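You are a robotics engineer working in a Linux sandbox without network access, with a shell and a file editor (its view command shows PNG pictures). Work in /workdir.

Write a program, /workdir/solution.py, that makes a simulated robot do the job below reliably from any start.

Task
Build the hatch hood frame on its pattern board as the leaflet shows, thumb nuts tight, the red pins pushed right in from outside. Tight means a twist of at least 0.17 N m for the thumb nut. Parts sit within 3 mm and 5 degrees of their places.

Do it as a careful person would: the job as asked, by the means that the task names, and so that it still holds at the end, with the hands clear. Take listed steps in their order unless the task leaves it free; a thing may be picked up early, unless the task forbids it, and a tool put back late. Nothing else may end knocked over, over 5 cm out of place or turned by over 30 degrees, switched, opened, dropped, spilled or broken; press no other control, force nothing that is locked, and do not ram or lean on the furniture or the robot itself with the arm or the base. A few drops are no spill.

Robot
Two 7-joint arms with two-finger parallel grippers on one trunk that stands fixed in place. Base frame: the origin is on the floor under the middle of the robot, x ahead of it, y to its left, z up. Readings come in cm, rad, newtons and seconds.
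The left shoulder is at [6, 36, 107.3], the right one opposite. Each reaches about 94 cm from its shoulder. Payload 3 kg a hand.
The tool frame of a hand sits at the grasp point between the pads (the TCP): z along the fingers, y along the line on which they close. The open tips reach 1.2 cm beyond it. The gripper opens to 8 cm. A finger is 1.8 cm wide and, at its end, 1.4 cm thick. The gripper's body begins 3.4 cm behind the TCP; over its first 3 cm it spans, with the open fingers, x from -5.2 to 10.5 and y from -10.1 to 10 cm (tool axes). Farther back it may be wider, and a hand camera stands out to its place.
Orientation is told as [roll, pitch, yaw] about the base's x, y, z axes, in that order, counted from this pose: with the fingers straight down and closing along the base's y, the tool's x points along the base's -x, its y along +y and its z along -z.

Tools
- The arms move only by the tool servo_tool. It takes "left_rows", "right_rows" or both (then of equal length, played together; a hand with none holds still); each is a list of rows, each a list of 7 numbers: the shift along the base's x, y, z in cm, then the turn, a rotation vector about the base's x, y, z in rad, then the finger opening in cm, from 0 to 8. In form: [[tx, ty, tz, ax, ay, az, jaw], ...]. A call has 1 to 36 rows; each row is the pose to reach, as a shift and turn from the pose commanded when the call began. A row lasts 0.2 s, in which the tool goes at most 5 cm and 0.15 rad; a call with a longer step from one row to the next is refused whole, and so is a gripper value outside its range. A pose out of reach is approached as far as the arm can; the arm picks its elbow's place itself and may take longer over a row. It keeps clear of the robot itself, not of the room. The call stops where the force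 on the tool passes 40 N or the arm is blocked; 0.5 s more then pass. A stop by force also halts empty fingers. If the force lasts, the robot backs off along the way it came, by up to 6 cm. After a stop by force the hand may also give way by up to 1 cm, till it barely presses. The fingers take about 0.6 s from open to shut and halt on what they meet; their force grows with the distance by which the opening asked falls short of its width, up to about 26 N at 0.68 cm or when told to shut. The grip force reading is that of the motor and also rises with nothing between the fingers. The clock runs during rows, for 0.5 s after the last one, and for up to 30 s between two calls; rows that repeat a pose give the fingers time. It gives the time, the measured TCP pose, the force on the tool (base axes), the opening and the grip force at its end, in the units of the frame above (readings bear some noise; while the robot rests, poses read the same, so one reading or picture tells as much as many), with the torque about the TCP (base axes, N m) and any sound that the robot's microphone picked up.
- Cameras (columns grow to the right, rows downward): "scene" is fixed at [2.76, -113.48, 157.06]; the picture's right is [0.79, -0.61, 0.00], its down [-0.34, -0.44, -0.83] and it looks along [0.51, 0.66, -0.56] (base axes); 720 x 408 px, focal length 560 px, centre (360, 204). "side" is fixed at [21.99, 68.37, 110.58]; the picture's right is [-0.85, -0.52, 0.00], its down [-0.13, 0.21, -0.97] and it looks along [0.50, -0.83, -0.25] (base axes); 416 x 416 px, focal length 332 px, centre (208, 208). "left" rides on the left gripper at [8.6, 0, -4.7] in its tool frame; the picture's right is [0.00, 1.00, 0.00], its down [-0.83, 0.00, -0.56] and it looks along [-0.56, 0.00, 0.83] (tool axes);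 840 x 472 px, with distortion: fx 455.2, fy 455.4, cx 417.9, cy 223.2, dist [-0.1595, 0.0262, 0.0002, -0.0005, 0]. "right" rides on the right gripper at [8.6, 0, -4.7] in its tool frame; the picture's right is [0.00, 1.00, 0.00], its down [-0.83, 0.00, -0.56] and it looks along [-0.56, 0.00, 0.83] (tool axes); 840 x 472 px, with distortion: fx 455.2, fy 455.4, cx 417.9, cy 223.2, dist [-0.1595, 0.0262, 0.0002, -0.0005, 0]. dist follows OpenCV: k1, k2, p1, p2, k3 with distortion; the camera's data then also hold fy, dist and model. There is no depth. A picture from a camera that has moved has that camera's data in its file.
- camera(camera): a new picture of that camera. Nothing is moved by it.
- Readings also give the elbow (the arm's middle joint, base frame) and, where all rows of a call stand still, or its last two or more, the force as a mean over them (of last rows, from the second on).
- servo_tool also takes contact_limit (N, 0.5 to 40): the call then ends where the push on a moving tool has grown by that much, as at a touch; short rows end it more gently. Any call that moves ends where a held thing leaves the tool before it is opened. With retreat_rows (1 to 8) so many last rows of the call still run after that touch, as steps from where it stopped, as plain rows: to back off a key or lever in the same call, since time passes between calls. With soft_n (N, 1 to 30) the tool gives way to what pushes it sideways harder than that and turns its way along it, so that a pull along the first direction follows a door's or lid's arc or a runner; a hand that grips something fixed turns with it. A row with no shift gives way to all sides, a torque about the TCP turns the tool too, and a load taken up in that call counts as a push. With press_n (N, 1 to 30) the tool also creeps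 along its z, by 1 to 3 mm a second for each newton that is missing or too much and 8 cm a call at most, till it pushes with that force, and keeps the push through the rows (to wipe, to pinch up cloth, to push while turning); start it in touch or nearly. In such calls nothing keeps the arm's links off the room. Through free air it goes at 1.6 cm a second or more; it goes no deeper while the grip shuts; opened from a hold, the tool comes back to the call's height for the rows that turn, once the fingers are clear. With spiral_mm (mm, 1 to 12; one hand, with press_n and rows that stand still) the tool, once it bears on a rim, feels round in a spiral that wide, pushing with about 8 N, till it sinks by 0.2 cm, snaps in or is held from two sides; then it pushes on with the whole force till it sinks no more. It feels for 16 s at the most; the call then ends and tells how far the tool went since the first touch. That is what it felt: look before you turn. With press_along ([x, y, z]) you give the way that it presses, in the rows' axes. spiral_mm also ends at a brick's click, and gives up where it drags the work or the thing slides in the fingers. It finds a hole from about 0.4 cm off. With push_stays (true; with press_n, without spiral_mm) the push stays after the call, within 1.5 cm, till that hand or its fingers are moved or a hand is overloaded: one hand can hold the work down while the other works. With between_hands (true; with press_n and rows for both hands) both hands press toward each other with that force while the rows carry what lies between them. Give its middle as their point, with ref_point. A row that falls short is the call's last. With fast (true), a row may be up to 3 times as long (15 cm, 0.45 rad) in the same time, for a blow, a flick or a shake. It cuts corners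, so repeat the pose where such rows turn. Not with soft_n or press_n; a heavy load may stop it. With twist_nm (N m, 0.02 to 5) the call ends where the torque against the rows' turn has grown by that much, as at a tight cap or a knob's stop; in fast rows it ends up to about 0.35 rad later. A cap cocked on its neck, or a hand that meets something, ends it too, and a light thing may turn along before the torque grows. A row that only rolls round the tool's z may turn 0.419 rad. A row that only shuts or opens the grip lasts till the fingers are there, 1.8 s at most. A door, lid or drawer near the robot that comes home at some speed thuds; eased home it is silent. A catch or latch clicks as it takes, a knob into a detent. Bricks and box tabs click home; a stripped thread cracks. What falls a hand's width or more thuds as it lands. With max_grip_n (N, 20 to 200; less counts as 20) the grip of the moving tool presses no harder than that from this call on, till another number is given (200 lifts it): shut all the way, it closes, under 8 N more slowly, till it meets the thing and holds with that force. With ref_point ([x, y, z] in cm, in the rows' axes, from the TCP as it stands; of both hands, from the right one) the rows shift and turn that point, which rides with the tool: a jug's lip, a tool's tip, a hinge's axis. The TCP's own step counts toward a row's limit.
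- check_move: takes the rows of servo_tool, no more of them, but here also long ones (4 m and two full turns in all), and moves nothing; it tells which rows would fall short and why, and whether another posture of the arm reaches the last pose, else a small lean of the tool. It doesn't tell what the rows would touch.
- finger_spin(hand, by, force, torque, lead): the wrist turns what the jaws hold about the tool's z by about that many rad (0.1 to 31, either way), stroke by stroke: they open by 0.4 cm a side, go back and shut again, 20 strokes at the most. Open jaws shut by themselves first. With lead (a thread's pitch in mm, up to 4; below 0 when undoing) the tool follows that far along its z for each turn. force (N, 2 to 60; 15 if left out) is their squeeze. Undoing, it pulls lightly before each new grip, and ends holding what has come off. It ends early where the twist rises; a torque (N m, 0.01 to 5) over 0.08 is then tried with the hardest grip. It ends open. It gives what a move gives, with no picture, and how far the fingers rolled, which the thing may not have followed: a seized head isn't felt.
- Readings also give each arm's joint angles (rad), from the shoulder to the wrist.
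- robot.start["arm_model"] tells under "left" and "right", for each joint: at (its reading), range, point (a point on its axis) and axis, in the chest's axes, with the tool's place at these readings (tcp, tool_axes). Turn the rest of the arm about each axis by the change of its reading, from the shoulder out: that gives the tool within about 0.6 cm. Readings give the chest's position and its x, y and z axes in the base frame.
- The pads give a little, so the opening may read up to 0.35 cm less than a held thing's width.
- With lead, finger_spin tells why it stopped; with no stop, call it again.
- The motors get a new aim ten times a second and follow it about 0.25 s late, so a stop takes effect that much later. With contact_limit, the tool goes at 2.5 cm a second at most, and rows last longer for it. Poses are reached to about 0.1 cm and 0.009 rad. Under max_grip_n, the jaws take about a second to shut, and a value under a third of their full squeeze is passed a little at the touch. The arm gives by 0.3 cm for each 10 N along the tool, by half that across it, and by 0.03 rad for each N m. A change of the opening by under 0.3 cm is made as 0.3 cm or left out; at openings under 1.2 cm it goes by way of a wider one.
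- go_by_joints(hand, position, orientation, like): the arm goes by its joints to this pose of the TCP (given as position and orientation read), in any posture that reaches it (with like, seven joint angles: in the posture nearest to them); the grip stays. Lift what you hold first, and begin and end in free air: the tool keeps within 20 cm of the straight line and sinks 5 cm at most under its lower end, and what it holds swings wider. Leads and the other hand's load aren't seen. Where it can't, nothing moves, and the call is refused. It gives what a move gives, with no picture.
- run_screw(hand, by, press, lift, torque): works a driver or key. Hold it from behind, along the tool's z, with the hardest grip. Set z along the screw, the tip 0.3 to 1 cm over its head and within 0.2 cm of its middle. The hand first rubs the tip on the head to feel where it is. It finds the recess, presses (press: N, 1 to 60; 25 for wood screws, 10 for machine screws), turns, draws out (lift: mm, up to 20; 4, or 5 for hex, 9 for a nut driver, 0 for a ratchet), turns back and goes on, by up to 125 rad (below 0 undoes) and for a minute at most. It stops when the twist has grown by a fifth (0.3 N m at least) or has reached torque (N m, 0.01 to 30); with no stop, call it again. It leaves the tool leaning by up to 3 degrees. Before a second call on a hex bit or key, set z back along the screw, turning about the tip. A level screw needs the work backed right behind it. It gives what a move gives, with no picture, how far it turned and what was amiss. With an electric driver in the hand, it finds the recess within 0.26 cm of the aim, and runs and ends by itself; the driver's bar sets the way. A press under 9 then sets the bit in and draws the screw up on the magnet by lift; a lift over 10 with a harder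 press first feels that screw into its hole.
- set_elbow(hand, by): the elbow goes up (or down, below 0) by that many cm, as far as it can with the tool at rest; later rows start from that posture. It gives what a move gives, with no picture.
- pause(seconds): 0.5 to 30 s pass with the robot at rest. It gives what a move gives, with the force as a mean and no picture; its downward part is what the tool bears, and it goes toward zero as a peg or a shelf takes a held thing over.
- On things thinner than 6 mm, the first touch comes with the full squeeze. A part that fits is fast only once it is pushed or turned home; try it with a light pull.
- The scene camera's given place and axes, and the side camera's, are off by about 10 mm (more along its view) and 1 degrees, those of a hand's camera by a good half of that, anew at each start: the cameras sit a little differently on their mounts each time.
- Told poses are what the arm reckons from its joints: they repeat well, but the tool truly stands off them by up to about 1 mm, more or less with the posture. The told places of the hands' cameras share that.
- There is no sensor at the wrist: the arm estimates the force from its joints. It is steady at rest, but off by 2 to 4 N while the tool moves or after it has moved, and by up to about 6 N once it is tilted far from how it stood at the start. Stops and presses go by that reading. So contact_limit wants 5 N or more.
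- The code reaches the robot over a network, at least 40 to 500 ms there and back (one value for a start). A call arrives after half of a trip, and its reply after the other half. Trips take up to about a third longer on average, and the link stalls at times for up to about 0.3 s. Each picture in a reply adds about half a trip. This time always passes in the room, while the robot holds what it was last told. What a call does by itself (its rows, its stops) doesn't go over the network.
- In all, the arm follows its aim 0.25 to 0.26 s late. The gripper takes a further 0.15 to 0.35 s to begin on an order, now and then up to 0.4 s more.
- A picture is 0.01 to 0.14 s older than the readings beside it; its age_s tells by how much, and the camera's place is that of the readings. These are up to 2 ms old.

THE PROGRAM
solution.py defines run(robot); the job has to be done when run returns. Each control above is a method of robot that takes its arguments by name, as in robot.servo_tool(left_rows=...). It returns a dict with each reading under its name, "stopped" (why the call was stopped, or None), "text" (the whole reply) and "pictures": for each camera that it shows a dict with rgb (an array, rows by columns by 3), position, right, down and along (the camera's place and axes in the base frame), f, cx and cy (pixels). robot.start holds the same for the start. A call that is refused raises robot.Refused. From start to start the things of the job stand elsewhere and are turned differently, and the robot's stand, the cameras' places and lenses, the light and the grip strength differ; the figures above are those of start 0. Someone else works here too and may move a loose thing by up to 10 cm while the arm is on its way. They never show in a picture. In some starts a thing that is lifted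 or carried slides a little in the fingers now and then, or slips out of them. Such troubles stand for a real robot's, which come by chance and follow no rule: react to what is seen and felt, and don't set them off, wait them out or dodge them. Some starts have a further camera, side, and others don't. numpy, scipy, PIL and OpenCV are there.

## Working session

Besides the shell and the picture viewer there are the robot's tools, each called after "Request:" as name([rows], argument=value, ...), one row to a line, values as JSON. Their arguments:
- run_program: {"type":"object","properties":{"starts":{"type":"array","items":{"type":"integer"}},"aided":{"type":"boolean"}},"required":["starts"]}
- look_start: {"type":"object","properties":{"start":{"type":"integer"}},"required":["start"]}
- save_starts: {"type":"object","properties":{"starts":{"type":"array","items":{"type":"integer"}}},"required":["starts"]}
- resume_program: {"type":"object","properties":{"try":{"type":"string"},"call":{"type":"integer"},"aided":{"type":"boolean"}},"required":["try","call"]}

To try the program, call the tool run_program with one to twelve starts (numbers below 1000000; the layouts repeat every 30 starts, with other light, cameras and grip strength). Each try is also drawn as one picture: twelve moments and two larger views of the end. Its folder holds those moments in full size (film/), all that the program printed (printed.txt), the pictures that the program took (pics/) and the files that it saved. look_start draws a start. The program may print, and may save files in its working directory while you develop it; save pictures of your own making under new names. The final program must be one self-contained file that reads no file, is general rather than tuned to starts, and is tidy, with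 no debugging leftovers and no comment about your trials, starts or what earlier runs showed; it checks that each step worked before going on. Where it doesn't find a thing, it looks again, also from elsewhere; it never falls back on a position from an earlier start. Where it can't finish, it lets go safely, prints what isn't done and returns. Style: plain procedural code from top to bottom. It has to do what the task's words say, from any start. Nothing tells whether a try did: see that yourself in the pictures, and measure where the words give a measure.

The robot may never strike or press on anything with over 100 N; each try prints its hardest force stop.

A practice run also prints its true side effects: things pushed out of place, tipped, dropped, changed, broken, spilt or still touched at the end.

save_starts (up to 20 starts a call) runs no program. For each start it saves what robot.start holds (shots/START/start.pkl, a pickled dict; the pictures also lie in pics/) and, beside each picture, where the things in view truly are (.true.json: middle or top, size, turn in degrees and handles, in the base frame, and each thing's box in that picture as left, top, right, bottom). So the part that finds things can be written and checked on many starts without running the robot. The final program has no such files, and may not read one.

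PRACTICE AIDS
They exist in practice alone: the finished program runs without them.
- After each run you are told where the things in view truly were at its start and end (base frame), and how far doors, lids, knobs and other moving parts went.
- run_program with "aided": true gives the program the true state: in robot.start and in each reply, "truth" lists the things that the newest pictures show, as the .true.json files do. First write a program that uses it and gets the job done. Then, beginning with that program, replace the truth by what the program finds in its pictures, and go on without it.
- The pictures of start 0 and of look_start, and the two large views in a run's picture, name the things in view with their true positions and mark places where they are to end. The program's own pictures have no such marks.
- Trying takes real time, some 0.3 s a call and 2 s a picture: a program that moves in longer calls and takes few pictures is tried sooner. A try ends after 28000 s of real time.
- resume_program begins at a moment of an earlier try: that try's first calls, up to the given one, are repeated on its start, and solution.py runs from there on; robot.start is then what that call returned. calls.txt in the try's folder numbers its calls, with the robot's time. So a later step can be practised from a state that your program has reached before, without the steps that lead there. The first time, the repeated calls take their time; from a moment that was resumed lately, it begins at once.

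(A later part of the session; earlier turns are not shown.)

Request:
run_program(starts=[1,3,5,8,11,13,16,17,20,23,26,29], aided=true)

```text
start 1: the program ran to its end; ended at 1460 s after 444 calls; force stops 0; side effects: none; picture: runs/036_start1/film.png
truly, at the start (base frame, cm): teak pad middle [71.4, 10.4, 75.0], turned -88.0 degrees; teak pad middle [74.7, 18.7, 75.0], turned 92.0 degrees; deck mount middle [69.4, -48.3, 75.6], turned -68.0 degrees; quick pin middle [55.3, -16.5, 74.7], turned -173.0 degrees; deck mount middle [65.2, -54.6, 75.6], turned -95.0 degrees; quick pin middle [59.4, -18.1, 74.7], turned 179.0 degrees; deck mount middle [89.7, -48.8, 75.6], turned 113.0 degrees; quick pin middle [56.6, -28.7, 74.7], turned -169.0 degrees; deck mount middle [76.0, -55.5, 75.6], turned -99.0 degrees; quick pin middle [60.2, -38.8, 74.7], turned -169.0 degrees; hood bow middle [74.0, 32.1, 83.6], turned 0.0 degrees; hood bow middle [74.0, 24.9, 83.6], turned 0.0 degrees; roof batten middle [76.0, -32.4, 74.5], turned -90.0 degrees; roof batten middle [77.9, -37.8, 74.5], turned -97.0 degrees; roof batten middle [76.0, -42.8, 74.5], turned -90.0 degrees; thumb nut middle [54.8, 18.6, 75.0], turned 3.0 degrees
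truly, at the end (base frame, cm): teak pad middle [75.8, -24.0, 76.2], turned -90.0 degrees; teak pad middle [75.7, 2.0, 76.2], turned 90.0 degrees; deck mount middle [67.3, 2.0, 78.0], turned 90.0 degrees; quick pin middle [55.3, -16.5, 74.7], turned -173.0 degrees; deck mount middle [84.2, 1.9, 78.0], turned -91.0 degrees; quick pin middle [59.4, -18.1, 74.7], turned 179.0 degrees; deck mount middle [67.3, -23.9, 78.0], turned 88.0 degrees; quick pin middle [56.6, -28.7, 74.7], turned -169.0 degrees; deck mount middle [84.3, -24.0, 78.0], turned -91.0 degrees; quick pin middle [60.2, -38.8, 74.7], turned -169.0 degrees; hood bow middle [74.0, 32.1, 83.6], turned 0.0 degrees; hood bow middle [74.0, 24.9, 83.6], turned 0.0 degrees; roof batten middle [76.0, -32.4, 74.5], turned -90.0 degrees; roof batten middle [77.9, -37.8, 74.5], turned -97.0 degrees; roof batten middle [76.0, -42.8, 74.5], turned -90.0 degrees; thumb nut middle [54.8, 18.6, 75.0], turned 3.0 degrees
Trying again, as the mount is not where it was.
Trying again, as the mount did not come up.
Trying again, as the left hand was stopped on its way.
Trying again, as a nut was lost.
Trying again, as a nut was lost.
Trying again, as a nut was lost.
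Stopped, as no way was found to fit a nut. Not fitted: 4 x nut, 2 x bow, 4 x pin, 3 x batten

start 3: the program ran to its end; ended at 1764 s after 678 calls; force stops 0; side effects: none; picture: runs/036_start3/film.png
truly, at the start (base frame, cm): teak pad middle [71.8, 6.4, 75.0], turned -87.0 degrees; teak pad middle [78.5, 13.9, 75.0], turned -87.0 degrees; deck mount middle [57.2, -53.4, 75.6], turned -180.0 degrees; quick pin middle [57.7, -20.5, 74.7], turned -171.0 degrees; deck mount middle [58.7, -61.9, 75.6], turned 81.0 degrees; quick pin middle [58.4, -29.7, 74.7], turned 168.0 degrees; deck mount middle [65.4, -54.1, 75.6], turned 120.0 degrees; quick pin middle [57.4, -38.1, 74.7], turned 179.0 degrees; deck mount middle [84.2, -56.7, 75.6], turned -83.0 degrees; quick pin middle [56.3, -45.1, 74.7], turned 179.0 degrees; hood bow middle [74.0, 27.1, 83.6], turned 0.0 degrees; hood bow middle [74.0, 19.9, 83.6], turned 0.0 degrees; roof batten middle [73.3, -36.1, 74.5], turned -94.0 degrees; roof batten middle [75.7, -41.0, 74.5], turned -89.0 degrees; roof batten middle [73.4, -46.5, 74.5], turned -92.0 degrees; thumb nut middle [55.8, 14.3, 75.0], turned 112.0 degrees
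truly, at the end (base frame, cm): teak pad middle [75.8, -28.9, 76.2], turned -90.0 degrees; teak pad middle [75.8, -2.9, 76.2], turned -90.0 degrees; deck mount middle [84.4, -28.9, 78.0], turned -88.0 degrees; quick pin middle [86.9, -29.8, 78.5], turned -7.0 degrees; deck mount middle [67.3, -2.9, 78.0], turned 87.0 degrees; quick pin middle [64.9, -1.7, 78.5], turned -3.0 degrees; deck mount middle [84.2, -2.9, 78.0], turned -89.0 degrees; quick pin middle [86.6, -1.7, 78.5], turned -1.0 degrees; deck mount middle [67.4, -28.9, 78.0], turned 87.0 degrees; quick pin middle [64.9, -29.8, 78.5], turned -179.0 degrees; hood bow middle [64.9, -15.7, 85.7], turned -90.0 degrees; hood bow middle [86.8, -15.8, 85.7], turned -90.0 degrees; roof batten middle [75.8, -21.3, 93.4], turned -90.0 degrees; roof batten middle [75.8, -15.7, 93.4], turned 90.0 degrees; roof batten middle [75.8, -10.3, 93.4], turned -90.0 degrees; thumb nut middle [55.8, 14.3, 75.0], turned 112.0 degrees
Trying again, as the pad is not where it was.
Trying again, as the right hand was stopped on its way.
Trying again, as the right hand was stopped on its way.
Trying again, as the right hand was stopped on its way.
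Trying again, as the right hand was stopped on its way.
Trying again, as the right hand was stopped on its way.
Trying again, as the right hand was stopped on its way.
Trying again, as the pin does not sit right.
Trying again, as the right hand was stopped on its way.
The frame is built.

start 5: the program ran to its end; ended at 2215 s after 664 calls; force stops 1, the hardest at 40 N; side effects: none; picture: runs/036_start5/film.png
truly, at the start (base frame, cm): teak pad middle [74.0, 11.2, 75.0], turned -90.0 degrees; teak pad middle [79.4, 17.8, 75.0], turned 89.0 degrees; deck mount middle [67.8, -47.9, 75.6], turned -94.0 degrees; quick pin middle [58.5, -16.1, 74.7], turned -176.0 degrees; deck mount middle [63.0, -56.0, 75.6], turned -95.0 degrees; quick pin middle [58.6, -24.8, 74.7], turned 173.0 degrees; deck mount middle [79.3, -51.1, 75.6], turned -83.0 degrees; quick pin middle [55.0, -30.1, 74.7], turned 178.0 degrees; deck mount middle [54.7, -48.0, 75.6], turned 162.0 degrees; quick pin middle [59.5, -39.9, 74.7], turned 159.0 degrees; hood bow middle [74.0, 32.1, 83.6], turned 0.0 degrees; hood bow middle [74.0, 24.9, 83.6], turned 0.0 degrees; roof batten middle [75.7, -31.6, 74.5], turned -92.0 degrees; roof batten middle [76.1, -38.3, 74.5], turned -94.0 degrees; roof batten middle [75.6, -43.5, 74.5], turned -90.0 degrees; thumb nut middle [56.6, 7.2, 75.0], turned -118.0 degrees
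truly, at the end (base frame, cm): teak pad middle [75.9, -24.0, 76.2], turned -89.0 degrees; teak pad middle [75.8, 2.0, 76.2], turned 91.0 degrees; deck mount middle [67.3, 1.8, 78.0], turned 93.0 degrees; quick pin middle [86.8, -24.8, 78.5], turned 1.0 degrees; deck mount middle [67.4, -24.2, 78.0], turned 94.0 degrees; quick pin middle [72.6, -5.6, 75.9], turned -171.0 degrees; deck mount middle [84.3, -23.8, 78.0], turned -87.0 degrees; quick pin middle [64.8, 2.7, 78.5], turned 174.0 degrees; deck mount middle [84.3, 2.1, 78.0], turned -87.0 degrees; quick pin middle [86.7, 3.3, 78.5], turned -2.0 degrees; hood bow middle [86.8, -10.7, 85.7], turned 90.0 degrees; hood bow middle [64.9, -11.3, 85.7], turned -90.0 degrees; roof batten middle [75.7, -31.5, 74.5], turned -92.0 degrees; roof batten middle [76.1, -38.3, 74.5], turned -94.0 degrees; roof batten middle [75.6, -43.5, 74.5], turned -90.0 degrees; thumb nut middle [54.8, 8.1, 75.0], turned 176.0 degrees
Trying again, as the right hand was stopped on its way.
Trying again, as something is in the way to the mount.
Trying again, as the left hand was stopped on its way.
Trying again, as the right hand was stopped on its way.
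Trying again, as the right hand was stopped on its way.
Trying again, as the right hand was stopped on its way.
Trying again, as the pin does not sit right.
Trying again, as there is no free way for the right hand.
Trying again, as there is no free way for the right hand.
Trying again, as there is no free way for the right hand.
Trying again, as there is no free way for the right hand.
Stopped, as no way was found to fit a pin. Not fitted: 1 x pin, 3 x batten
Going on, although there is no free way for the right hand.

start 8: the program ran to its end; ended at 1987 s after 746 calls; force stops 0; side effects: none; picture: runs/036_start8/film.png
truly, at the start (base frame, cm): teak pad middle [71.9, 7.5, 75.0], turned -91.0 degrees; teak pad middle [74.0, 13.0, 75.0], turned -90.0 degrees; deck mount middle [60.9, -57.9, 75.6], turned 153.0 degrees; quick pin middle [55.8, -19.2, 74.7], turned -178.0 degrees; deck mount middle [91.3, -57.5, 75.6], turned 163.0 degrees; quick pin middle [58.9, -29.4, 74.7], turned 164.0 degrees; deck mount middle [72.4, -53.3, 75.6], turned -76.0 degrees; quick pin middle [58.7, -37.7, 74.7], turned -169.0 degrees; deck mount middle [76.7, -59.5, 75.6], turned -101.0 degrees; quick pin middle [57.4, -49.2, 74.7], turned -155.0 degrees; hood bow middle [74.0, 27.1, 83.6], turned 0.0 degrees; hood bow middle [74.0, 19.9, 83.6], turned 0.0 degrees; roof batten middle [75.5, -37.7, 74.5], turned -87.0 degrees; roof batten middle [77.2, -42.8, 74.5], turned -91.0 degrees; roof batten middle [75.8, -47.6, 74.5], turned -90.0 degrees; thumb nut middle [54.4, 13.0, 75.0], turned 97.0 degrees
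truly, at the end (base frame, cm): teak pad middle [75.8, -28.9, 76.2], turned -90.0 degrees; teak pad middle [75.8, -2.9, 76.2], turned -90.0 degrees; deck mount middle [84.3, -2.9, 78.0], turned -88.0 degrees; quick pin middle [86.9, -29.9, 78.5], turned -171.0 degrees; deck mount middle [67.3, -28.9, 78.0], turned 88.0 degrees; quick pin middle [64.9, -1.7, 78.5], turned -6.0 degrees; deck mount middle [84.4, -28.9, 78.0], turned -88.0 degrees; quick pin middle [86.7, -1.6, 78.5], turned 0.0 degrees; deck mount middle [67.3, -2.9, 78.0], turned 87.0 degrees; quick pin middle [64.9, -29.8, 78.5], turned -178.0 degrees; hood bow middle [64.8, -15.8, 85.7], turned -90.0 degrees; hood bow middle [86.9, -15.8, 85.7], turned -90.0 degrees; roof batten middle [75.8, -15.8, 93.4], turned 90.0 degrees; roof batten middle [75.8, -21.3, 93.4], turned 90.0 degrees; roof batten middle [75.9, -10.3, 93.4], turned -90.0 degrees; thumb nut middle [54.4, 13.0, 75.0], turned 97.0 degrees
Trying again, as the right hand was stopped on its way.
Trying again, as the right hand was stopped on its way.
Trying again, as the right hand was stopped on its way.
Trying again, as the right hand was stopped on its way.
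Trying again, as the right hand was stopped on its way.
Trying again, as the right hand was stopped on its way.
Trying again, as the right hand was stopped on its way.
Trying again, as the right hand was stopped on its way.
Trying again, as the right hand was stopped on its way.
The frame is built.

start 11: the program ran to its end; ended at 2963 s after 1188 calls; force stops 1, the hardest at 40 N; side effects: none; picture: runs/036_start11/film.png
truly, at the start (base frame, cm): teak pad middle [67.3, 10.1, 75.0], turned -84.0 degrees; teak pad middle [73.0, 18.4, 75.0], turned -94.0 degrees; deck mount middle [66.0, -49.9, 75.6], turned -155.0 degrees; quick pin middle [58.7, -15.8, 74.7], turned 179.0 degrees; deck mount middle [56.0, -53.7, 75.6], turned 14.0 degrees; quick pin middle [57.1, -25.0, 74.7], turned 158.0 degrees; deck mount middle [85.1, -48.6, 75.6], turned -85.0 degrees; quick pin middle [57.6, -33.1, 74.7], turned 174.0 degrees; deck mount middle [76.6, -51.1, 75.6], turned -14.0 degrees; quick pin middle [56.6, -41.8, 74.7], turned -156.0 degrees; hood bow middle [74.0, 32.1, 83.6], turned 0.0 degrees; hood bow middle [74.0, 24.9, 83.6], turned 0.0 degrees; roof batten middle [75.8, -31.8, 74.5], turned -92.0 degrees; roof batten middle [73.2, -38.7, 74.5], turned -91.0 degrees; roof batten middle [76.0, -42.8, 74.5], turned -90.0 degrees; thumb nut middle [55.9, 21.2, 75.0], turned 72.0 degrees
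truly, at the end (base frame, cm): teak pad middle [75.8, -24.0, 76.2], turned -90.0 degrees; teak pad middle [75.8, 2.0, 76.2], turned -90.0 degrees; deck mount middle [84.2, -24.0, 78.0], turned -89.0 degrees; quick pin middle [64.7, 3.0, 78.5], turned 174.0 degrees; deck mount middle [84.2, 2.0, 78.0], turned -90.0 degrees; quick pin middle [64.8, -25.0, 78.5], turned -5.0 degrees; deck mount middle [67.2, -23.9, 78.0], turned 90.0 degrees; quick pin middle [86.7, 3.1, 78.5], turned -4.0 degrees; deck mount middle [67.3, 2.0, 78.0], turned 91.0 degrees; quick pin middle [86.7, -25.0, 78.5], turned 9.0 degrees; hood bow middle [86.7, -10.9, 85.7], turned -90.0 degrees; hood bow middle [64.8, -11.0, 85.7], turned -90.0 degrees; roof batten middle [75.7, -5.4, 93.4], turned 90.0 degrees; roof batten middle [75.7, -16.5, 93.4], turned 90.0 degrees; roof batten middle [75.7, -10.9, 93.4], turned -90.0 degrees; thumb nut middle [70.0, -24.0, 77.9], turned -148.0 degrees
Trying again, as the right hand was stopped on its way.
Trying again, as the right hand was stopped on its way.
Trying again, as the left hand was stopped on its way.
Trying again, as the right hand was stopped on its way.
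Trying again, as the left hand was stopped on its way.
Trying again, as the right hand was stopped on its way.
Trying again, as the right hand was stopped on its way.
The frame is built.

start 13: the program ran to its end; ended at 1643 s after 586 calls; force stops 0; side effects: hood pin0 on the floor; picture: runs/036_start13/film.png
truly, at the start (base frame, cm): teak pad middle [71.4, 9.8, 75.0], turned -89.0 degrees; teak pad middle [75.0, 17.1, 75.0], turned -93.0 degrees; deck mount middle [62.4, -49.4, 75.6], turned 90.0 degrees; quick pin middle [55.1, -13.8, 74.7], turned 168.0 degrees; deck mount middle [68.2, -56.7, 75.6], turned -111.0 degrees; quick pin middle [58.7, -10.9, 74.7], turned 177.0 degrees; deck mount middle [78.9, -54.0, 75.6], turned 9.0 degrees; quick pin middle [58.3, -30.6, 74.7], turned 177.0 degrees; deck mount middle [89.9, -49.3, 75.6], turned 55.0 degrees; quick pin middle [56.5, -42.5, 74.7], turned 178.0 degrees; hood bow middle [74.0, 32.1, 83.6], turned 0.0 degrees; hood bow middle [74.0, 24.9, 83.6], turned 0.0 degrees; roof batten middle [75.7, -32.7, 74.5], turned -95.0 degrees; roof batten middle [75.1, -39.0, 74.5], turned -89.0 degrees; roof batten middle [76.0, -42.8, 74.5], turned -90.0 degrees; thumb nut middle [57.3, 17.4, 75.0], turned -84.0 degrees
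truly, at the end (base frame, cm): teak pad middle [75.9, -24.0, 76.2], turned -90.0 degrees; teak pad middle [75.8, 2.0, 76.2], turned -90.0 degrees; deck mount middle [84.4, 2.1, 78.0], turned -88.0 degrees; quick pin middle [44.2, -2.0, 0.7], turned 17.0 degrees; deck mount middle [84.4, -23.9, 78.0], turned -88.0 degrees; quick pin middle [58.7, -10.9, 74.7], turned 177.0 degrees; deck mount middle [67.3, 2.0, 78.0], turned 90.0 degrees; quick pin middle [86.8, -24.9, 78.5], turned 8.0 degrees; deck mount middle [67.4, -24.0, 78.0], turned 90.0 degrees; quick pin middle [86.8, 3.3, 78.5], turned -1.0 degrees; hood bow middle [86.9, -10.8, 85.7], turned 90.0 degrees; hood bow middle [64.8, -11.0, 85.7], turned -90.0 degrees; roof batten middle [75.7, -32.7, 74.5], turned -95.0 degrees; roof batten middle [75.1, -39.0, 74.5], turned -89.0 degrees; roof batten middle [76.0, -42.8, 74.5], turned -90.0 degrees; thumb nut middle [57.3, 17.4, 75.0], turned -84.0 degrees
Trying again, as the right hand was stopped on its way.
Trying again, as the right hand was stopped on its way.
Trying again, as the right hand was stopped on its way.
Trying again, as the right hand was stopped on its way.
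Trying again, as the right hand was stopped on its way.
Trying again, as a pin was lost.
Trying again, as a pin was lost.
Trying again, as a pin was lost.
Stopped, as no way was found to fit a pin. Not fitted: 2 x pin, 3 x batten

start 16: the program ran to its end; ended at 2352 s after 1046 calls; force stops 0; side effects: none; picture: runs/036_start16/film.png
truly, at the start (base frame, cm): teak pad middle [71.2, 10.6, 75.0], turned -93.0 degrees; teak pad middle [76.1, 18.5, 75.0], turned -90.0 degrees; deck mount middle [58.7, -47.3, 75.6], turned 84.0 degrees; quick pin middle [57.2, -14.3, 74.7], turned 163.0 degrees; deck mount middle [64.6, -53.5, 75.6], turned -89.0 degrees; quick pin middle [56.4, -22.1, 74.7], turned -167.0 degrees; deck mount middle [77.9, -52.5, 75.6], turned -103.0 degrees; quick pin middle [61.3, -38.7, 74.7], turned 171.0 degrees; deck mount middle [89.9, -49.5, 75.6], turned 133.0 degrees; quick pin middle [54.8, -35.8, 74.7], turned -178.0 degrees; hood bow middle [74.0, 32.1, 83.6], turned 0.0 degrees; hood bow middle [74.0, 24.9, 83.6], turned 0.0 degrees; roof batten middle [73.0, -32.7, 74.5], turned -89.0 degrees; roof batten middle [77.5, -38.0, 74.5], turned -91.0 degrees; roof batten middle [79.9, -42.3, 74.5], turned -89.0 degrees; thumb nut middle [59.7, 16.5, 75.0], turned 65.0 degrees
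truly, at the end (base frame, cm): teak pad middle [75.8, -24.0, 76.2], turned -90.0 degrees; teak pad middle [75.8, 2.0, 76.2], turned -90.0 degrees; deck mount middle [84.3, 2.0, 78.0], turned -90.0 degrees; quick pin middle [64.9, -25.1, 78.5], turned -6.0 degrees; deck mount middle [67.3, 2.0, 78.0], turned 90.0 degrees; quick pin middle [64.7, 3.0, 78.5], turned 175.0 degrees; deck mount middle [84.3, -23.9, 78.0], turned -90.0 degrees; quick pin middle [86.8, -25.0, 78.5], turned 9.0 degrees; deck mount middle [67.3, -24.0, 78.0], turned 91.0 degrees; quick pin middle [86.7, 3.1, 78.5], turned -4.0 degrees; hood bow middle [86.8, -10.9, 85.7], turned -90.0 degrees; hood bow middle [64.8, -11.0, 85.7], turned -90.0 degrees; roof batten middle [75.8, -16.4, 93.4], turned -90.0 degrees; roof batten middle [75.8, -10.9, 93.4], turned 90.0 degrees; roof batten middle [75.8, -5.5, 93.4], turned -90.0 degrees; thumb nut middle [70.0, 2.0, 77.9], turned 159.0 degrees
Trying again, as the right hand was stopped on its way.
Trying again, as the left hand was stopped on its way.
Trying again, as the right hand was stopped on its way.
Trying again, as the left hand was stopped on its way.
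Trying again, as the right hand was stopped on its way.
The frame is built.

start 17: the program ran to its end; ended at 1656 s after 495 calls; force stops 0; side effects: none; picture: runs/036_start17/film.png
truly, at the start (base frame, cm): teak pad middle [74.4, 12.6, 75.0], turned -89.0 degrees; teak pad middle [72.7, 19.1, 75.0], turned -90.0 degrees; deck mount middle [89.4, -50.4, 75.6], turned 55.0 degrees; quick pin middle [55.9, -16.4, 74.7], turned 176.0 degrees; deck mount middle [69.4, -56.7, 75.6], turned 107.0 degrees; quick pin middle [56.1, -24.1, 74.7], turned -169.0 degrees; deck mount middle [75.6, -49.8, 75.6], turned -106.0 degrees; quick pin middle [54.9, -31.0, 74.7], turned 172.0 degrees; deck mount middle [63.4, -47.2, 75.6], turned -95.0 degrees; quick pin middle [56.9, -39.0, 74.7], turned -178.0 degrees; hood bow middle [74.0, 32.1, 83.6], turned 0.0 degrees; hood bow middle [74.0, 24.9, 83.6], turned 0.0 degrees; roof batten middle [73.7, -32.8, 74.5], turned -93.0 degrees; roof batten middle [74.0, -37.8, 74.5], turned -93.0 degrees; roof batten middle [75.7, -42.1, 74.5], turned -89.0 degrees; thumb nut middle [55.9, 9.8, 75.0], turned -17.0 degrees
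truly, at the end (base frame, cm): teak pad middle [75.8, -23.9, 76.2], turned -90.0 degrees; teak pad middle [75.8, 2.0, 76.2], turned -90.0 degrees; deck mount middle [92.6, -51.8, 75.6], turned 63.0 degrees; quick pin middle [55.9, -16.4, 74.7], turned 176.0 degrees; deck mount middle [81.3, -11.9, 76.8], turned -49.0 degrees; quick pin middle [56.1, -24.1, 74.7], turned -169.0 degrees; deck mount middle [82.8, -27.4, 76.8], turned -87.0 degrees; quick pin middle [54.9, -31.0, 74.7], turned 172.0 degrees; deck mount middle [84.2, 1.9, 78.0], turned -90.0 degrees; quick pin middle [56.9, -39.0, 74.7], turned -178.0 degrees; hood bow middle [74.0, 32.1, 83.6], turned 0.0 degrees; hood bow middle [74.0, 24.9, 83.6], turned 0.0 degrees; roof batten middle [73.7, -32.8, 74.5], turned -93.0 degrees; roof batten middle [74.0, -37.8, 74.5], turned -93.0 degrees; roof batten middle [75.7, -42.1, 74.5], turned -89.0 degrees; thumb nut middle [55.9, 9.8, 75.0], turned -17.0 degrees
Trying again, as the right hand was stopped on its way.
Trying again, as the mount did not come up.
Stopped, as no way was found to fit a mount. Not fitted: 3 x mount, 4 x nut, 2 x bow, 4 x pin, 3 x batten

start 20: the program ran to its end; ended at 1698 s after 618 calls; force stops 0; side effects: none; picture: runs/036_start20/film.png
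truly, at the start (base frame, cm): teak pad middle [73.6, 11.3, 75.0], turned -94.0 degrees; teak pad middle [74.0, 18.0, 75.0], turned -90.0 degrees; deck mount middle [68.8, -49.1, 75.6], turned -98.0 degrees; quick pin middle [57.8, -14.7, 74.7], turned 170.0 degrees; deck mount middle [71.6, -55.3, 75.6], turned -71.0 degrees; quick pin middle [57.1, -23.6, 74.7], turned -172.0 degrees; deck mount middle [85.9, -49.0, 75.6], turned -58.0 degrees; quick pin middle [56.9, -30.8, 74.7], turned 155.0 degrees; deck mount middle [57.8, -48.5, 75.6], turned -39.0 degrees; quick pin middle [57.0, -39.6, 74.7], turned -179.0 degrees; hood bow middle [74.0, 32.1, 83.6], turned 0.0 degrees; hood bow middle [74.0, 24.9, 83.6], turned 0.0 degrees; roof batten middle [73.9, -33.4, 74.5], turned -92.0 degrees; roof batten middle [79.7, -38.1, 74.5], turned -89.0 degrees; roof batten middle [76.0, -42.8, 74.5], turned -90.0 degrees; thumb nut middle [56.9, 15.5, 75.0], turned -42.0 degrees
truly, at the end (base frame, cm): teak pad middle [75.8, -24.0, 76.2], turned -90.0 degrees; teak pad middle [75.8, 2.0, 76.2], turned -90.0 degrees; deck mount middle [67.3, 2.1, 78.0], turned 87.0 degrees; quick pin middle [64.8, 3.4, 78.5], turned -174.0 degrees; deck mount middle [84.3, -23.9, 78.0], turned -87.0 degrees; quick pin middle [86.8, -24.9, 78.5], turned -171.0 degrees; deck mount middle [67.4, -23.9, 78.0], turned 87.0 degrees; quick pin middle [64.9, -24.8, 78.5], turned 179.0 degrees; deck mount middle [84.3, 2.1, 78.0], turned -87.0 degrees; quick pin middle [86.7, 3.3, 78.5], turned 14.0 degrees; hood bow middle [86.8, -10.8, 85.7], turned 90.0 degrees; hood bow middle [64.8, -10.7, 85.7], turned -90.0 degrees; roof batten middle [75.9, -16.3, 93.4], turned 90.0 degrees;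 roof batten middle [75.8, -10.8, 93.4], turned -90.0 degrees; roof batten middle [75.7, -5.3, 93.4], turned -90.0 degrees; thumb nut middle [56.9, 15.5, 75.0], turned -42.0 degrees
Trying again, as the pad has moved.
Trying again, as the right hand was stopped on its way.
Trying again, as the right hand was stopped on its way.
Trying again, as the right hand was stopped on its way.
Trying again, as the pin does not sit right.
Trying again, as the right hand was stopped on its way.
Trying again, as the right hand was stopped on its way.
The frame is built.

start 23: the program ran to its end; ended at 2970 s after 1085 calls; force stops 0; side effects: none; picture: runs/036_start23/film.png
truly, at the start (base frame, cm): teak pad middle [74.3, 12.3, 75.0], turned -88.0 degrees; teak pad middle [74.0, 18.0, 75.0], turned -90.0 degrees; deck mount middle [90.3, -51.1, 75.6], turned 125.0 degrees; quick pin middle [56.4, -15.0, 74.7], turned 159.0 degrees; deck mount middle [63.1, -55.2, 75.6], turned 138.0 degrees; quick pin middle [59.6, -23.8, 74.7], turned 177.0 degrees; deck mount middle [76.4, -47.1, 75.6], turned -84.0 degrees; quick pin middle [56.5, -31.2, 74.7], turned 170.0 degrees; deck mount middle [74.1, -53.3, 75.6], turned -95.0 degrees; quick pin middle [60.2, -43.2, 74.7], turned 171.0 degrees; hood bow middle [74.0, 32.1, 83.6], turned 0.0 degrees; hood bow middle [74.0, 24.9, 83.6], turned 0.0 degrees; roof batten middle [76.0, -32.4, 74.5], turned -90.0 degrees; roof batten middle [78.7, -39.0, 74.5], turned 91.0 degrees; roof batten middle [76.0, -42.8, 74.5], turned -90.0 degrees; thumb nut middle [56.2, 13.5, 75.0], turned -171.0 degrees
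truly, at the end (base frame, cm): teak pad middle [75.8, -24.0, 76.2], turned -90.0 degrees; teak pad middle [75.8, 2.0, 76.2], turned -90.0 degrees; deck mount middle [67.3, -23.9, 78.0], turned 90.0 degrees; quick pin middle [56.4, -15.0, 74.7], turned 159.0 degrees; deck mount middle [84.3, 2.1, 78.0], turned -90.0 degrees; quick pin middle [59.6, -23.8, 74.7], turned 177.0 degrees; deck mount middle [67.3, 2.0, 78.0], turned 90.0 degrees; quick pin middle [56.5, -31.2, 74.7], turned 170.0 degrees; deck mount middle [84.3, -24.0, 78.0], turned -88.0 degrees; quick pin middle [60.2, -43.2, 74.7], turned 171.0 degrees; hood bow middle [74.0, 32.1, 83.6], turned 0.0 degrees; hood bow middle [74.0, 24.9, 83.6], turned 0.0 degrees; roof batten middle [76.0, -32.4, 74.5], turned -90.0 degrees; roof batten middle [78.7, -39.0, 74.5], turned 91.0 degrees; roof batten middle [76.0, -42.8, 74.5], turned -90.0 degrees; thumb nut middle [70.0, 2.0, 77.9], turned -122.0 degrees
Trying again, as the left hand was stopped on its way.
Trying again, as the right hand was stopped on its way.
Trying again, as the left hand was stopped on its way.
Trying again, as the right hand was stopped on its way.
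Stopped, as no way was found to fit a nut. Not fitted: 1 x nut, 2 x bow, 4 x pin, 3 x batten

start 26: the program ran to its end; ended at 1636 s after 651 calls; force stops 0; side effects: none; picture: runs/036_start26/film.png
truly, at the start (base frame, cm): teak pad middle [73.0, 10.8, 75.0], turned -84.0 degrees; teak pad middle [77.6, 18.3, 75.0], turned -91.0 degrees; deck mount middle [59.5, -50.4, 75.6], turned 159.0 degrees; quick pin middle [54.7, -14.1, 74.7], turned -175.0 degrees; deck mount middle [71.2, -52.4, 75.6], turned 125.0 degrees; quick pin middle [59.2, -18.6, 74.7], turned 170.0 degrees; deck mount middle [85.2, -48.4, 75.6], turned -104.0 degrees; quick pin middle [55.5, -29.2, 74.7], turned -172.0 degrees; deck mount middle [85.8, -56.5, 75.6], turned -92.0 degrees; quick pin middle [60.1, -41.1, 74.7], turned 174.0 degrees; hood bow middle [74.0, 32.1, 83.6], turned 0.0 degrees; hood bow middle [74.0, 24.9, 83.6], turned 0.0 degrees; roof batten middle [73.5, -33.3, 74.5], turned -87.0 degrees; roof batten middle [76.1, -38.4, 74.5], turned -87.0 degrees; roof batten middle [76.0, -42.8, 74.5], turned -90.0 degrees; thumb nut middle [55.5, 7.8, 75.0], turned -43.0 degrees
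truly, at the end (base frame, cm): teak pad middle [75.8, -23.9, 76.2], turned -90.0 degrees; teak pad middle [75.8, 2.1, 76.2], turned 90.0 degrees; deck mount middle [84.3, 2.1, 78.0], turned -87.0 degrees; quick pin middle [64.9, 3.4, 78.5], turned -8.0 degrees; deck mount middle [67.2, 2.2, 78.0], turned 87.0 degrees; quick pin middle [64.8, -24.8, 78.5], turned 177.0 degrees; deck mount middle [67.3, -23.8, 78.0], turned 87.0 degrees; quick pin middle [86.7, 3.3, 78.5], turned 0.0 degrees; deck mount middle [84.3, -23.9, 78.0], turned -88.0 degrees; quick pin middle [86.8, -24.8, 78.5], turned 9.0 degrees; hood bow middle [86.8, -10.7, 85.7], turned -90.0 degrees; hood bow middle [64.8, -10.7, 85.7], turned -90.0 degrees; roof batten middle [72.9, -32.0, 74.5], turned -77.0 degrees; roof batten middle [76.5, -33.7, 74.5], turned -78.0 degrees; roof batten middle [75.8, -5.3, 93.4], turned -90.0 degrees; thumb nut middle [55.5, 7.8, 75.0], turned -43.0 degrees
Trying again, as the right hand was stopped on its way.
Trying again, as the right hand was stopped on its way.
Trying again, as the right hand was stopped on its way.
Trying again, as the left hand was stopped on its way.
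Trying again, as the right hand was stopped on its way.
Trying again, as the right hand was stopped on its way.
Trying again, as the right hand was stopped on its way.
Trying again, as the right hand was stopped on its way.
Stopped, as no way was found to fit a batten. Not fitted: 2 x batten

start 29: the program ran to its end; ended at 1682 s after 615 calls; force stops 0; side effects: hood pin0 on the floor; picture: runs/036_start29/film.png
truly, at the start (base frame, cm): teak pad middle [72.5, 11.5, 75.0], turned -89.0 degrees; teak pad middle [74.0, 18.0, 75.0], turned -90.0 degrees; deck mount middle [69.9, -51.2, 75.6], turned -154.0 degrees; quick pin middle [56.7, -15.6, 74.7], turned 176.0 degrees; deck mount middle [61.1, -51.5, 75.6], turned 129.0 degrees; quick pin middle [55.9, -24.4, 74.7], turned 179.0 degrees; deck mount middle [88.9, -53.6, 75.6], turned 152.0 degrees; quick pin middle [57.4, -32.5, 74.7], turned -150.0 degrees; deck mount middle [78.9, -52.5, 75.6], turned -95.0 degrees; quick pin middle [56.7, -42.1, 74.7], turned 162.0 degrees; hood bow middle [74.0, 32.1, 83.6], turned 0.0 degrees; hood bow middle [74.0, 24.9, 83.6], turned 0.0 degrees; roof batten middle [76.0, -32.4, 74.5], turned -90.0 degrees; roof batten middle [84.8, -38.0, 74.5], turned -88.0 degrees; roof batten middle [79.2, -44.2, 74.5], turned -91.0 degrees; thumb nut middle [57.6, 18.6, 75.0], turned -62.0 degrees
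truly, at the end (base frame, cm): teak pad middle [75.8, -24.1, 76.2], turned -90.0 degrees; teak pad middle [75.8, 1.9, 76.2], turned -90.0 degrees; deck mount middle [84.3, -24.2, 78.0], turned -93.0 degrees; quick pin middle [69.5, -76.1, 0.7], turned -47.0 degrees; deck mount middle [84.3, 1.8, 78.0], turned -93.0 degrees; quick pin middle [82.7, -29.4, 75.1], turned -96.0 degrees; deck mount middle [67.3, -24.0, 78.0], turned 89.0 degrees; quick pin middle [86.8, 2.8, 78.5], turned -10.0 degrees; deck mount middle [67.3, 2.0, 78.0], turned 89.0 degrees; quick pin middle [101.6, 12.3, 74.7], turned 88.0 degrees; hood bow middle [86.8, -11.3, 85.7], turned -90.0 degrees; hood bow middle [64.8, -11.0, 85.7], turned -90.0 degrees; roof batten middle [76.0, -32.6, 74.5], turned -90.0 degrees; roof batten middle [84.8, -37.9, 74.5], turned -88.0 degrees; roof batten middle [79.2, -44.2, 74.5], turned -91.0 degrees; thumb nut middle [57.6, 18.6, 75.0], turned -62.0 degrees
Trying again, as the right hand was stopped on its way.
Trying again, as the right hand was stopped on its way.
Trying again, as the right hand was stopped on its way.
Trying again, as the left hand was stopped on its way.
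Trying again, as the right hand was stopped on its way.
Trying again, as the right hand was stopped on its way.
Trying again, as a pin was lost.
Trying again, as a pin was lost.
Trying again, as a pin was lost.
Stopped, as no way was found to fit a pin. Not fitted: 3 x pin, 3 x batten
```

```bash
cd /workdir; for s in 1 17 23; do echo "=== $s"; grep -E '=====plan|TROUBLE|found|CRASH|CHAOS|neighbour|cpu' runs/036_start$s/notes.txt | cut -c1-260 | tail -22; done
```

```text
=== 1
 209    552 p74 neighbour batten 0.839 [ 77.959 -37.636  74.046   0.      0.     -0.117] [ 77.948 -37.584  74.033   0.008  -0.002  -0.118]
 209    552 p74 =====plan mount -1 -1 right shift [ 5.2   -0.234  2.756 -3.142  0.4   -1.571] from [ 92.091 -47.436  74.046   0.      0.     -2.744] to [ 64.557 -51.029  74.046   0.      0.     -3.141] False
 222    606 p76 =====plan mount -1 -1 right fit [5.2   0.    2.1   3.142 0.    3.142] from [ 64.629 -51.072  74.046   0.      0.     -3.136] to [ 70.018 -24.124  76.446   0.      0.      3.115] True
 246    663 p83 =====plan nut 1 1 left fit [0.    0.    1.9   3.142 0.25  2.749] from [58.397 -8.958 74.046  0.     0.     0.   ] to [81.602  1.989 77.746  0.     0.     0.001] True
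 255    685 p84 CHAOS drop nut 13 [79.91  1.3  81.8 ]
 255    685 p84 TROUBLE the left hand was stopped on its way
 269    731 p88 found nut 0.324 [79.312 -2.257 76.449  0.218  1.298  2.486]
 279    793 p92 found nut 0.284 [79.417 -2.107 76.22   0.009  1.314  2.252]
 322    926 p111 found nut 0.259 [79.398 -2.109 76.123  0.319  1.284  2.583]
 322    926 p111 TROUBLE a nut was lost
 332    997 p115 found nut 0.333 [77.79  -0.396 76.984  3.11   1.262  2.186]
 343   1068 p119 found nut 0.309 [79.44  -2.113 76.204 -0.013  1.331  2.239]
 383   1197 p138 found nut 0.254 [79.413 -2.124 76.121  0.347  1.3    2.611]
 383   1197 p138 TROUBLE a nut was lost
 393   1259 p142 found nut 0.29 [79.484 -2.107 76.251 -0.038  1.372  2.245]
 403   1316 p146 found nut 0.303 [79.369 -2.035 76.094  0.007  1.202  2.253]
 443   1439 p165 found nut 0.276 [79.408 -2.133 76.112 -0.332  1.29   1.9  ]
 443   1439 p165 TROUBLE a nut was lost
 443   1439 p165 CRASH Traceback (most recent call last):
    raise Trouble(f"no way was found to fit a {kind}")
<run_path>.Trouble: no way was found to fit a nut
 444   1460 p165 cpu {'OPENBLAS_NUM_THREADS': '1', 'OMP_NUM_THREADS': '1'} 2 637.996 MB 401
=== 17
 348   1087 p100 =====plan mount 1 -1 right pluck [ 5.201 -0.004  2.201  3.126  0.328  1.513] from [ 75.782 -12.83   75.269   0.      0.      2.365] to [76.487 -6.926 75.269  0.     0.    -3.141] False
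 368   1158 p105 found mount 0.652 [76.482 -7.087 75.264 -0.004  0.001  3.089]
 368   1158 p105 =====plan mount 1 -1 right pluck [ 5.194  0.035  2.246  3.112 -0.118  1.598] from [76.48  -7.091 75.269  0.     0.     3.089] to [ 75.698 -12.835  75.269   0.      0.      2.357] False
 388   1229 p110 found mount 0.645 [ 75.711 -12.698  75.234   0.     -0.001   2.38 ]
 388   1229 p110 =====plan mount 1 -1 right pluck [ 5.206 -0.06   2.216 -3.098 -0.004  1.574] from [ 75.712 -12.699  75.269   0.      0.      2.38 ] to [76.487 -6.926 75.269  0.     0.    -3.141] False
 394   1269 p111 TROUBLE the mount did not come up
 406   1298 p115 found mount 0.671 [ 75.756 -12.734  75.245  -0.001  -0.002   2.374]
 406   1298 p115 =====plan mount 1 -1 right push [6.051 2.83  2.346 3.065 0.202 0.786] from [ 75.757 -12.736  75.269   0.      0.      2.374] to [ 79.221 -10.736  75.269   0.      0.      2.374] False
 423   1363 p120 found mount 0.641 [ 76.593 -12.482  75.262  -0.003  -0.002   1.857]
 423   1363 p120 =====plan mount 1 -1 right push [ 4.454  3.158  2.305 -2.967 -0.11  -2.421] from [ 76.59  -12.485  75.269   0.      0.      1.857] to [ 80.055 -10.485  75.269   0.      0.      1.857] False
 440   1434 p125 found mount 0.683 [ 77.771 -11.874  75.243  -0.003  -0.005   1.459]
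 440   1434 p125 =====plan mount 1 -1 right push [ 6.28   2.734  2.295 -3.036 -0.044 -2.28 ] from [ 77.768 -11.879  75.269   0.      0.      1.459] to [ 81.233 -13.879  75.269   0.      0.      1.459] False
 457   1503 p130 found mount 0.67 [ 78.029 -13.398  75.264   0.005   0.005   1.035]
 457   1503 p130 =====plan mount 1 -1 right push [3.531 3.001 2.232 3.068 0.115 0.905] from [ 78.036 -13.397  75.269   0.      0.      1.035] to [ 82.036 -13.397  75.269   0.      0.      1.035] False
 476   1579 p135 found mount 0.656 [ 79.283 -13.522  75.267   0.008   0.006   0.708]
 476   1579 p135 =====plan mount 1 -1 right push [ 8.792  0.507  2.427  2.973 -0.154 -1.336] from [ 91.723 -51.787  74.069   0.      0.      2.536] to [ 95.187 -53.787  74.069   0.      0.      2.536] False
 494   1650 p140 found mount 0.654 [ 95.044 -52.783  74.092  -0.005   0.004   2.669]
 494   1650 p140 neighbour batten 0.824 [ 75.705 -41.898  74.069   0.      0.      0.004] [ 75.706 -41.789  74.102   0.001  -0.004   0.005]
 494   1650 p140 CRASH Traceback (most recent call last):
    raise Trouble(f"no way was found to fit a {kind}")
<run_path>.Trouble: no way was found to fit a mount
 495   1656 p140 cpu {'OPENBLAS_NUM_THREADS': '1', 'OMP_NUM_THREADS': '1'} 2 2040.544 MB 196
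=== 23
 893   2377 p175 =====plan nut -1 -1 left right [-0.483 -0.     0.922  0.    -1.312  3.142] from [57.265  2.983 75.175 -3.142  1.541 -2.339] to [56.677  2.39  74.602 -0.     0.95   0.786] False
 914   2450 p180 found nut 0.551 [57.267  2.986 75.077  3.043  1.536 -2.454]
 914   2450 p180 =====plan nut -1 -1 left right [-0.483 -0.     0.922  0.    -1.312  3.142] from [57.267  2.986 75.185 -3.142  1.536 -2.355] to [56.674  2.388 74.583 -0.     0.956  0.786] False
 936   2518 p185 found nut 0.556 [57.36   2.993 75.083  2.956  1.538 -2.526]
 936   2518 p185 =====plan nut -1 -1 left right [-0.483 -0.     0.922  0.    -1.312  3.142] from [57.36   2.993 75.181  3.142  1.538 -2.34 ] to [56.675  2.389 74.583 -0.     0.953  0.786] False
 957   2581 p190 found nut 0.553 [57.328  2.995 75.065  3.021  1.54  -2.469]
 957   2581 p190 =====plan nut -1 -1 left right [-0.483 -0.     0.922  0.    -1.312  3.142] from [57.328  2.995 75.178  3.142  1.54  -2.348] to [56.676  2.389 74.595  0.     0.952  0.786] False
 978   2642 p195 found nut 0.567 [57.324  3.012 75.086  2.961  1.541 -2.524]
 978   2642 p195 =====plan nut -1 -1 left right [-0.483 -0.     0.922  0.    -1.312  3.142] from [57.324  3.012 75.175  3.142  1.542 -2.343] to [56.677  2.39  74.605 -0.     0.95   0.786] False
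 999   2704 p200 found nut 0.552 [57.346  2.975 75.09   2.951  1.541 -2.534]
 999   2704 p200 =====plan nut -1 -1 left right [-0.483 -0.     0.922  0.    -1.312  3.142] from [57.346  2.975 75.174 -3.142  1.542 -2.343] to [56.677  2.39  74.606 -0.     0.95   0.786] False
1021   2763 p205 found nut 0.536 [57.391  3.054 75.069  3.05   1.542 -2.436]
1021   2763 p205 =====plan nut -1 -1 left right [-0.483 -0.     0.922  0.    -1.312  3.142] from [57.391  3.054 75.174 -3.142  1.542 -2.345] to [56.677  2.39  74.608 -0.     0.95   0.786] False
1042   2819 p210 found nut 0.561 [57.319  3.064 75.09   2.995  1.538 -2.523]
1042   2819 p210 =====plan nut -1 -1 left right [-0.483 -0.     0.922  0.    -1.312  3.142] from [57.319  3.064 75.181 -3.142  1.538 -2.376] to [56.675  2.388 74.582  0.     0.954  0.786] False
1063   2878 p215 found nut 0.559 [57.359  2.989 75.085  2.969  1.54  -2.522]
1063   2878 p215 =====plan nut -1 -1 left right [-0.483 -0.     0.922  0.    -1.312  3.142] from [57.359  2.989 75.177  3.142  1.54  -2.35 ] to [56.676  2.389 74.598 -0.     0.951  0.786] False
1084   2944 p220 found nut 0.564 [57.367  3.022 75.064  3.035  1.54  -2.461]
1084   2944 p220 CRASH Traceback (most recent call last):
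    raise Trouble(f"no way was found to fit a {kind}")
<run_path>.Trouble: no way was found to fit a nut
1085   2969 p220 cpu {'OPENBLAS_NUM_THREADS': '1', 'OMP_NUM_THREADS': '1'} 2 949.685 MB 212
```

```bash
cd /workdir && for s in 5 26; do echo "=== $s"; grep -E '=====plan|TROUBLE|found|CRASH|CHAOS|neighbour|cpu|!!' runs/036_start$s/notes.txt | cut -c1-260 | tail -24; done; grep -c 'CHAOS drop' runs/036_*/notes.txt
```

```text
=== 5
 553   1685 p156 =====plan pin -1 1 left push [ 2.338 -1.357  1.043  3.095  0.063  1.501] from [56.371  5.513 74.733  0.     0.     1.521] to [54.371  2.049 74.733  0.     0.     1.521] False
 570   1759 p161 found pin 0.466 [54.503  3.03  74.728  0.004 -0.004  1.499]
 570   1759 p161 neighbour nut 0.64 [54.984  8.128 73.993  0.     0.    -2.28 ] [54.718  8.152 73.987 -0.022 -0.014 -2.277]
 570   1759 p161 neighbour nut 0.0 [58.91   1.853 73.993  0.     0.     0.   ] [0. 0. 0. 0. 0. 0.]
 570   1759 p161 =====plan pin -1 1 left fit [-2.089  0.     0.879  3.142 -0.6   -0.   ] from [54.503  3.03  74.733  0.     0.     1.499] to [64.846  2.921 78.593  0.4    0.    -1.563] True
 589   1820 p166 TROUBLE the pin does not sit right
 598   1857 p170 found pin 0.483 [64.788  2.744 78.505  0.406 -0.046 -1.542]
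 598   1857 p170 neighbour nut 0.137 [58.91   1.853 73.993  0.     0.     0.   ] [60.389  0.544 74.084 -0.104 -0.157  0.758]
 599   1857 p171 =====plan pin -1 -1 right push [ 1.297 -0.293  2.16  -2.867  0.164 -1.354] from [72.294 -0.844 76.409  0.    -0.193  1.83 ] to [72.294 -4.844 76.409  0.    -0.193  1.83 ] False
 618   1981 p176 found pin 0.523 [72.492 -1.078 76.489  0.003 -0.204  1.843]
 618   1981 p176 =====plan pin -1 -1 left push [ 2.382 -0.526  1.685  2.614  0.062 -1.951] from [72.492 -1.078 76.436  0.    -0.204  1.843] to [72.492 -5.078 76.436  0.    -0.204  1.843] False
 637   2075 p181 found pin 0.535 [72.564 -2.019 76.398 -0.005 -0.129  1.871]
 637   2075 p181 =====plan pin -1 -1 left push [ 2.055 -0.823  1.669  2.841  0.334 -1.353] from [72.564 -2.019 76.254 -0.    -0.129  1.871] to [72.564 -6.019 76.254 -0.    -0.129  1.871] False
 656   2167 p186 found pin 0.51 [72.594 -2.816 75.98  -0.006  0.025  1.913]
 656   2167 p186 =====plan pin -1 -1 right push [ 1.249 -1.204  2.02  -2.967  0.369 -2.26 ] from [72.594 -2.816 75.933  0.     0.     1.913] to [72.594 -6.816 75.933  0.     0.     1.913] False
 664   2214 p187 TROUBLE there is no free way for the right hand
 664   2214 p187 TROUBLE there is no free way for the right hand
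 664   2214 p187 TROUBLE there is no free way for the right hand
 664   2214 p187 TROUBLE there is no free way for the right hand
 664   2214 p187 CRASH Traceback (most recent call last):
    raise Trouble(f"no way was found to fit a {kind}")
<run_path>.Trouble: no way was found to fit a pin
 664   2214 p187 TROUBLE tolerated there is no free way for the right hand
 664   2214 p187 cpu {'OPENBLAS_NUM_THREADS': '1', 'OMP_NUM_THREADS': '1'} 2 1315.079 MB 216
=== 26
 514   1237 p156 =====plan pin -1 1 left shift [-0.09   0.119  0.735  3.142  0.2    1.571] from [67.183  7.863 74.719  0.     0.    -0.111] to [58.183 13.863 74.719  0.     0.    -0.111] False
 525   1268 p158 =====plan pin -1 1 right fit [-1.984  0.     0.836  3.142 -0.4   -0.   ] from [58.124 13.874 74.719  0.     0.    -0.108] to [64.739  2.959 78.579  0.4    0.    -1.57 ] True
 548   1306 p165 !! servo_tool stopped in row 9 (right hand): the force on the tool changed by as much as was asked; the commanded pose now l []
 555   1316 p167 =====plan pin -1 -1 right shift [-0.09  -0.119  0.735 -3.142  0.2   -1.571] from [ 59.122 -18.625  74.719   0.      0.     -1.73 ] to [ 57.305 -28.979  74.719   0.      0.     -0.786] False
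 564   1341 p168 CHAOS drop pin 14 [ 57.21 -29.04  77.77]
 564   1341 p168 TROUBLE the right hand was stopped on its way
 576   1377 p172 found pin 0.5 [ 56.065 -27.163  74.685   0.016  -0.004  -1.001]
 576   1377 p172 neighbour batten 0.847 [ 72.863 -31.927  73.979   0.      0.     -2.916] [ 72.878 -31.965  74.032   0.004   0.002  -2.916]
 576   1377 p172 =====plan pin -1 -1 right fit [-1.984  0.     0.836  3.142 -0.4   -0.   ] from [ 56.065 -27.163  74.719   0.      0.     -1.001] to [ 64.833 -24.834  78.579   0.4    -0.      1.552] True
 587   1424 p173 CHAOS drop pin 30 [ 65.07 -31.57  80.83]
 587   1424 p173 TROUBLE the right hand was stopped on its way
 598   1457 p177 found pin 0.532 [ 62.076 -36.18   75.155  -0.001  -0.201   2.344]
 598   1457 p177 neighbour batten 0.869 [ 76.488 -33.578  73.979   0.      0.     -2.939] [ 76.487 -33.631  74.035  -0.      0.006  -2.94 ]
 598   1457 p177 neighbour batten 0.81 [ 72.877 -31.963  73.979   0.      0.     -2.916] [ 72.853 -31.96   74.017   0.005   0.004  -2.918]
 598   1457 p177 =====plan pin -1 -1 right push [ 0.663 -1.791  1.378 -2.959  0.087  2.406] from [ 62.076 -36.18   75.213   0.     -0.201   2.344] to [ 60.076 -39.644  75.213   0.     -0.201   2.344] False
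 616   1530 p182 found pin 0.515 [ 60.77  -38.873  74.69    0.001  -0.      2.685]
 616   1530 p182 neighbour batten 0.864 [ 76.485 -33.631  73.979   0.      0.     -2.94 ] [ 76.483 -33.59   74.011  -0.01    0.001  -2.938]
 616   1530 p182 neighbour batten 0.86 [ 72.85  -31.958  73.979   0.      0.     -2.918] [ 72.858 -31.936  74.011   0.002   0.002  -2.916]
 616   1530 p182 =====plan pin -1 -1 right fit [-1.984  0.     0.836  3.142 -0.4   -0.   ] from [ 60.77  -38.873  74.719   0.      0.      2.685] to [ 64.833 -24.834  78.579  -0.4     0.      1.552] True
 635   1573 p187 =====plan batten 0 1 right fit [-4.5    0.     1.4    3.142  0.     3.142] from [ 67.11  -47.836  73.979   0.      0.     -0.005] to [75.794 -5.507 92.879  0.     0.    -0.003] True
 650   1602 p192 CRASH Traceback (most recent call last):
    raise Trouble(f"no way was found to fit a {kind}")
<run_path>.Trouble: no way was found to fit a batten
 651   1636 p192 cpu {'OPENBLAS_NUM_THREADS': '1', 'OMP_NUM_THREADS': '1'} 2 606.34 MB 200
runs/036_start1/notes.txt:1
runs/036_start11/notes.txt:7
runs/036_start13/notes.txt:5
runs/036_start16/notes.txt:5
runs/036_start17/notes.txt:1
runs/036_start20/notes.txt:5
runs/036_start23/notes.txt:4
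runs/036_start26/notes.txt:8
runs/036_start29/notes.txt:6
runs/036_start3/notes.txt:7
runs/036_start5/notes.txt:4
runs/036_start8/notes.txt:8
```

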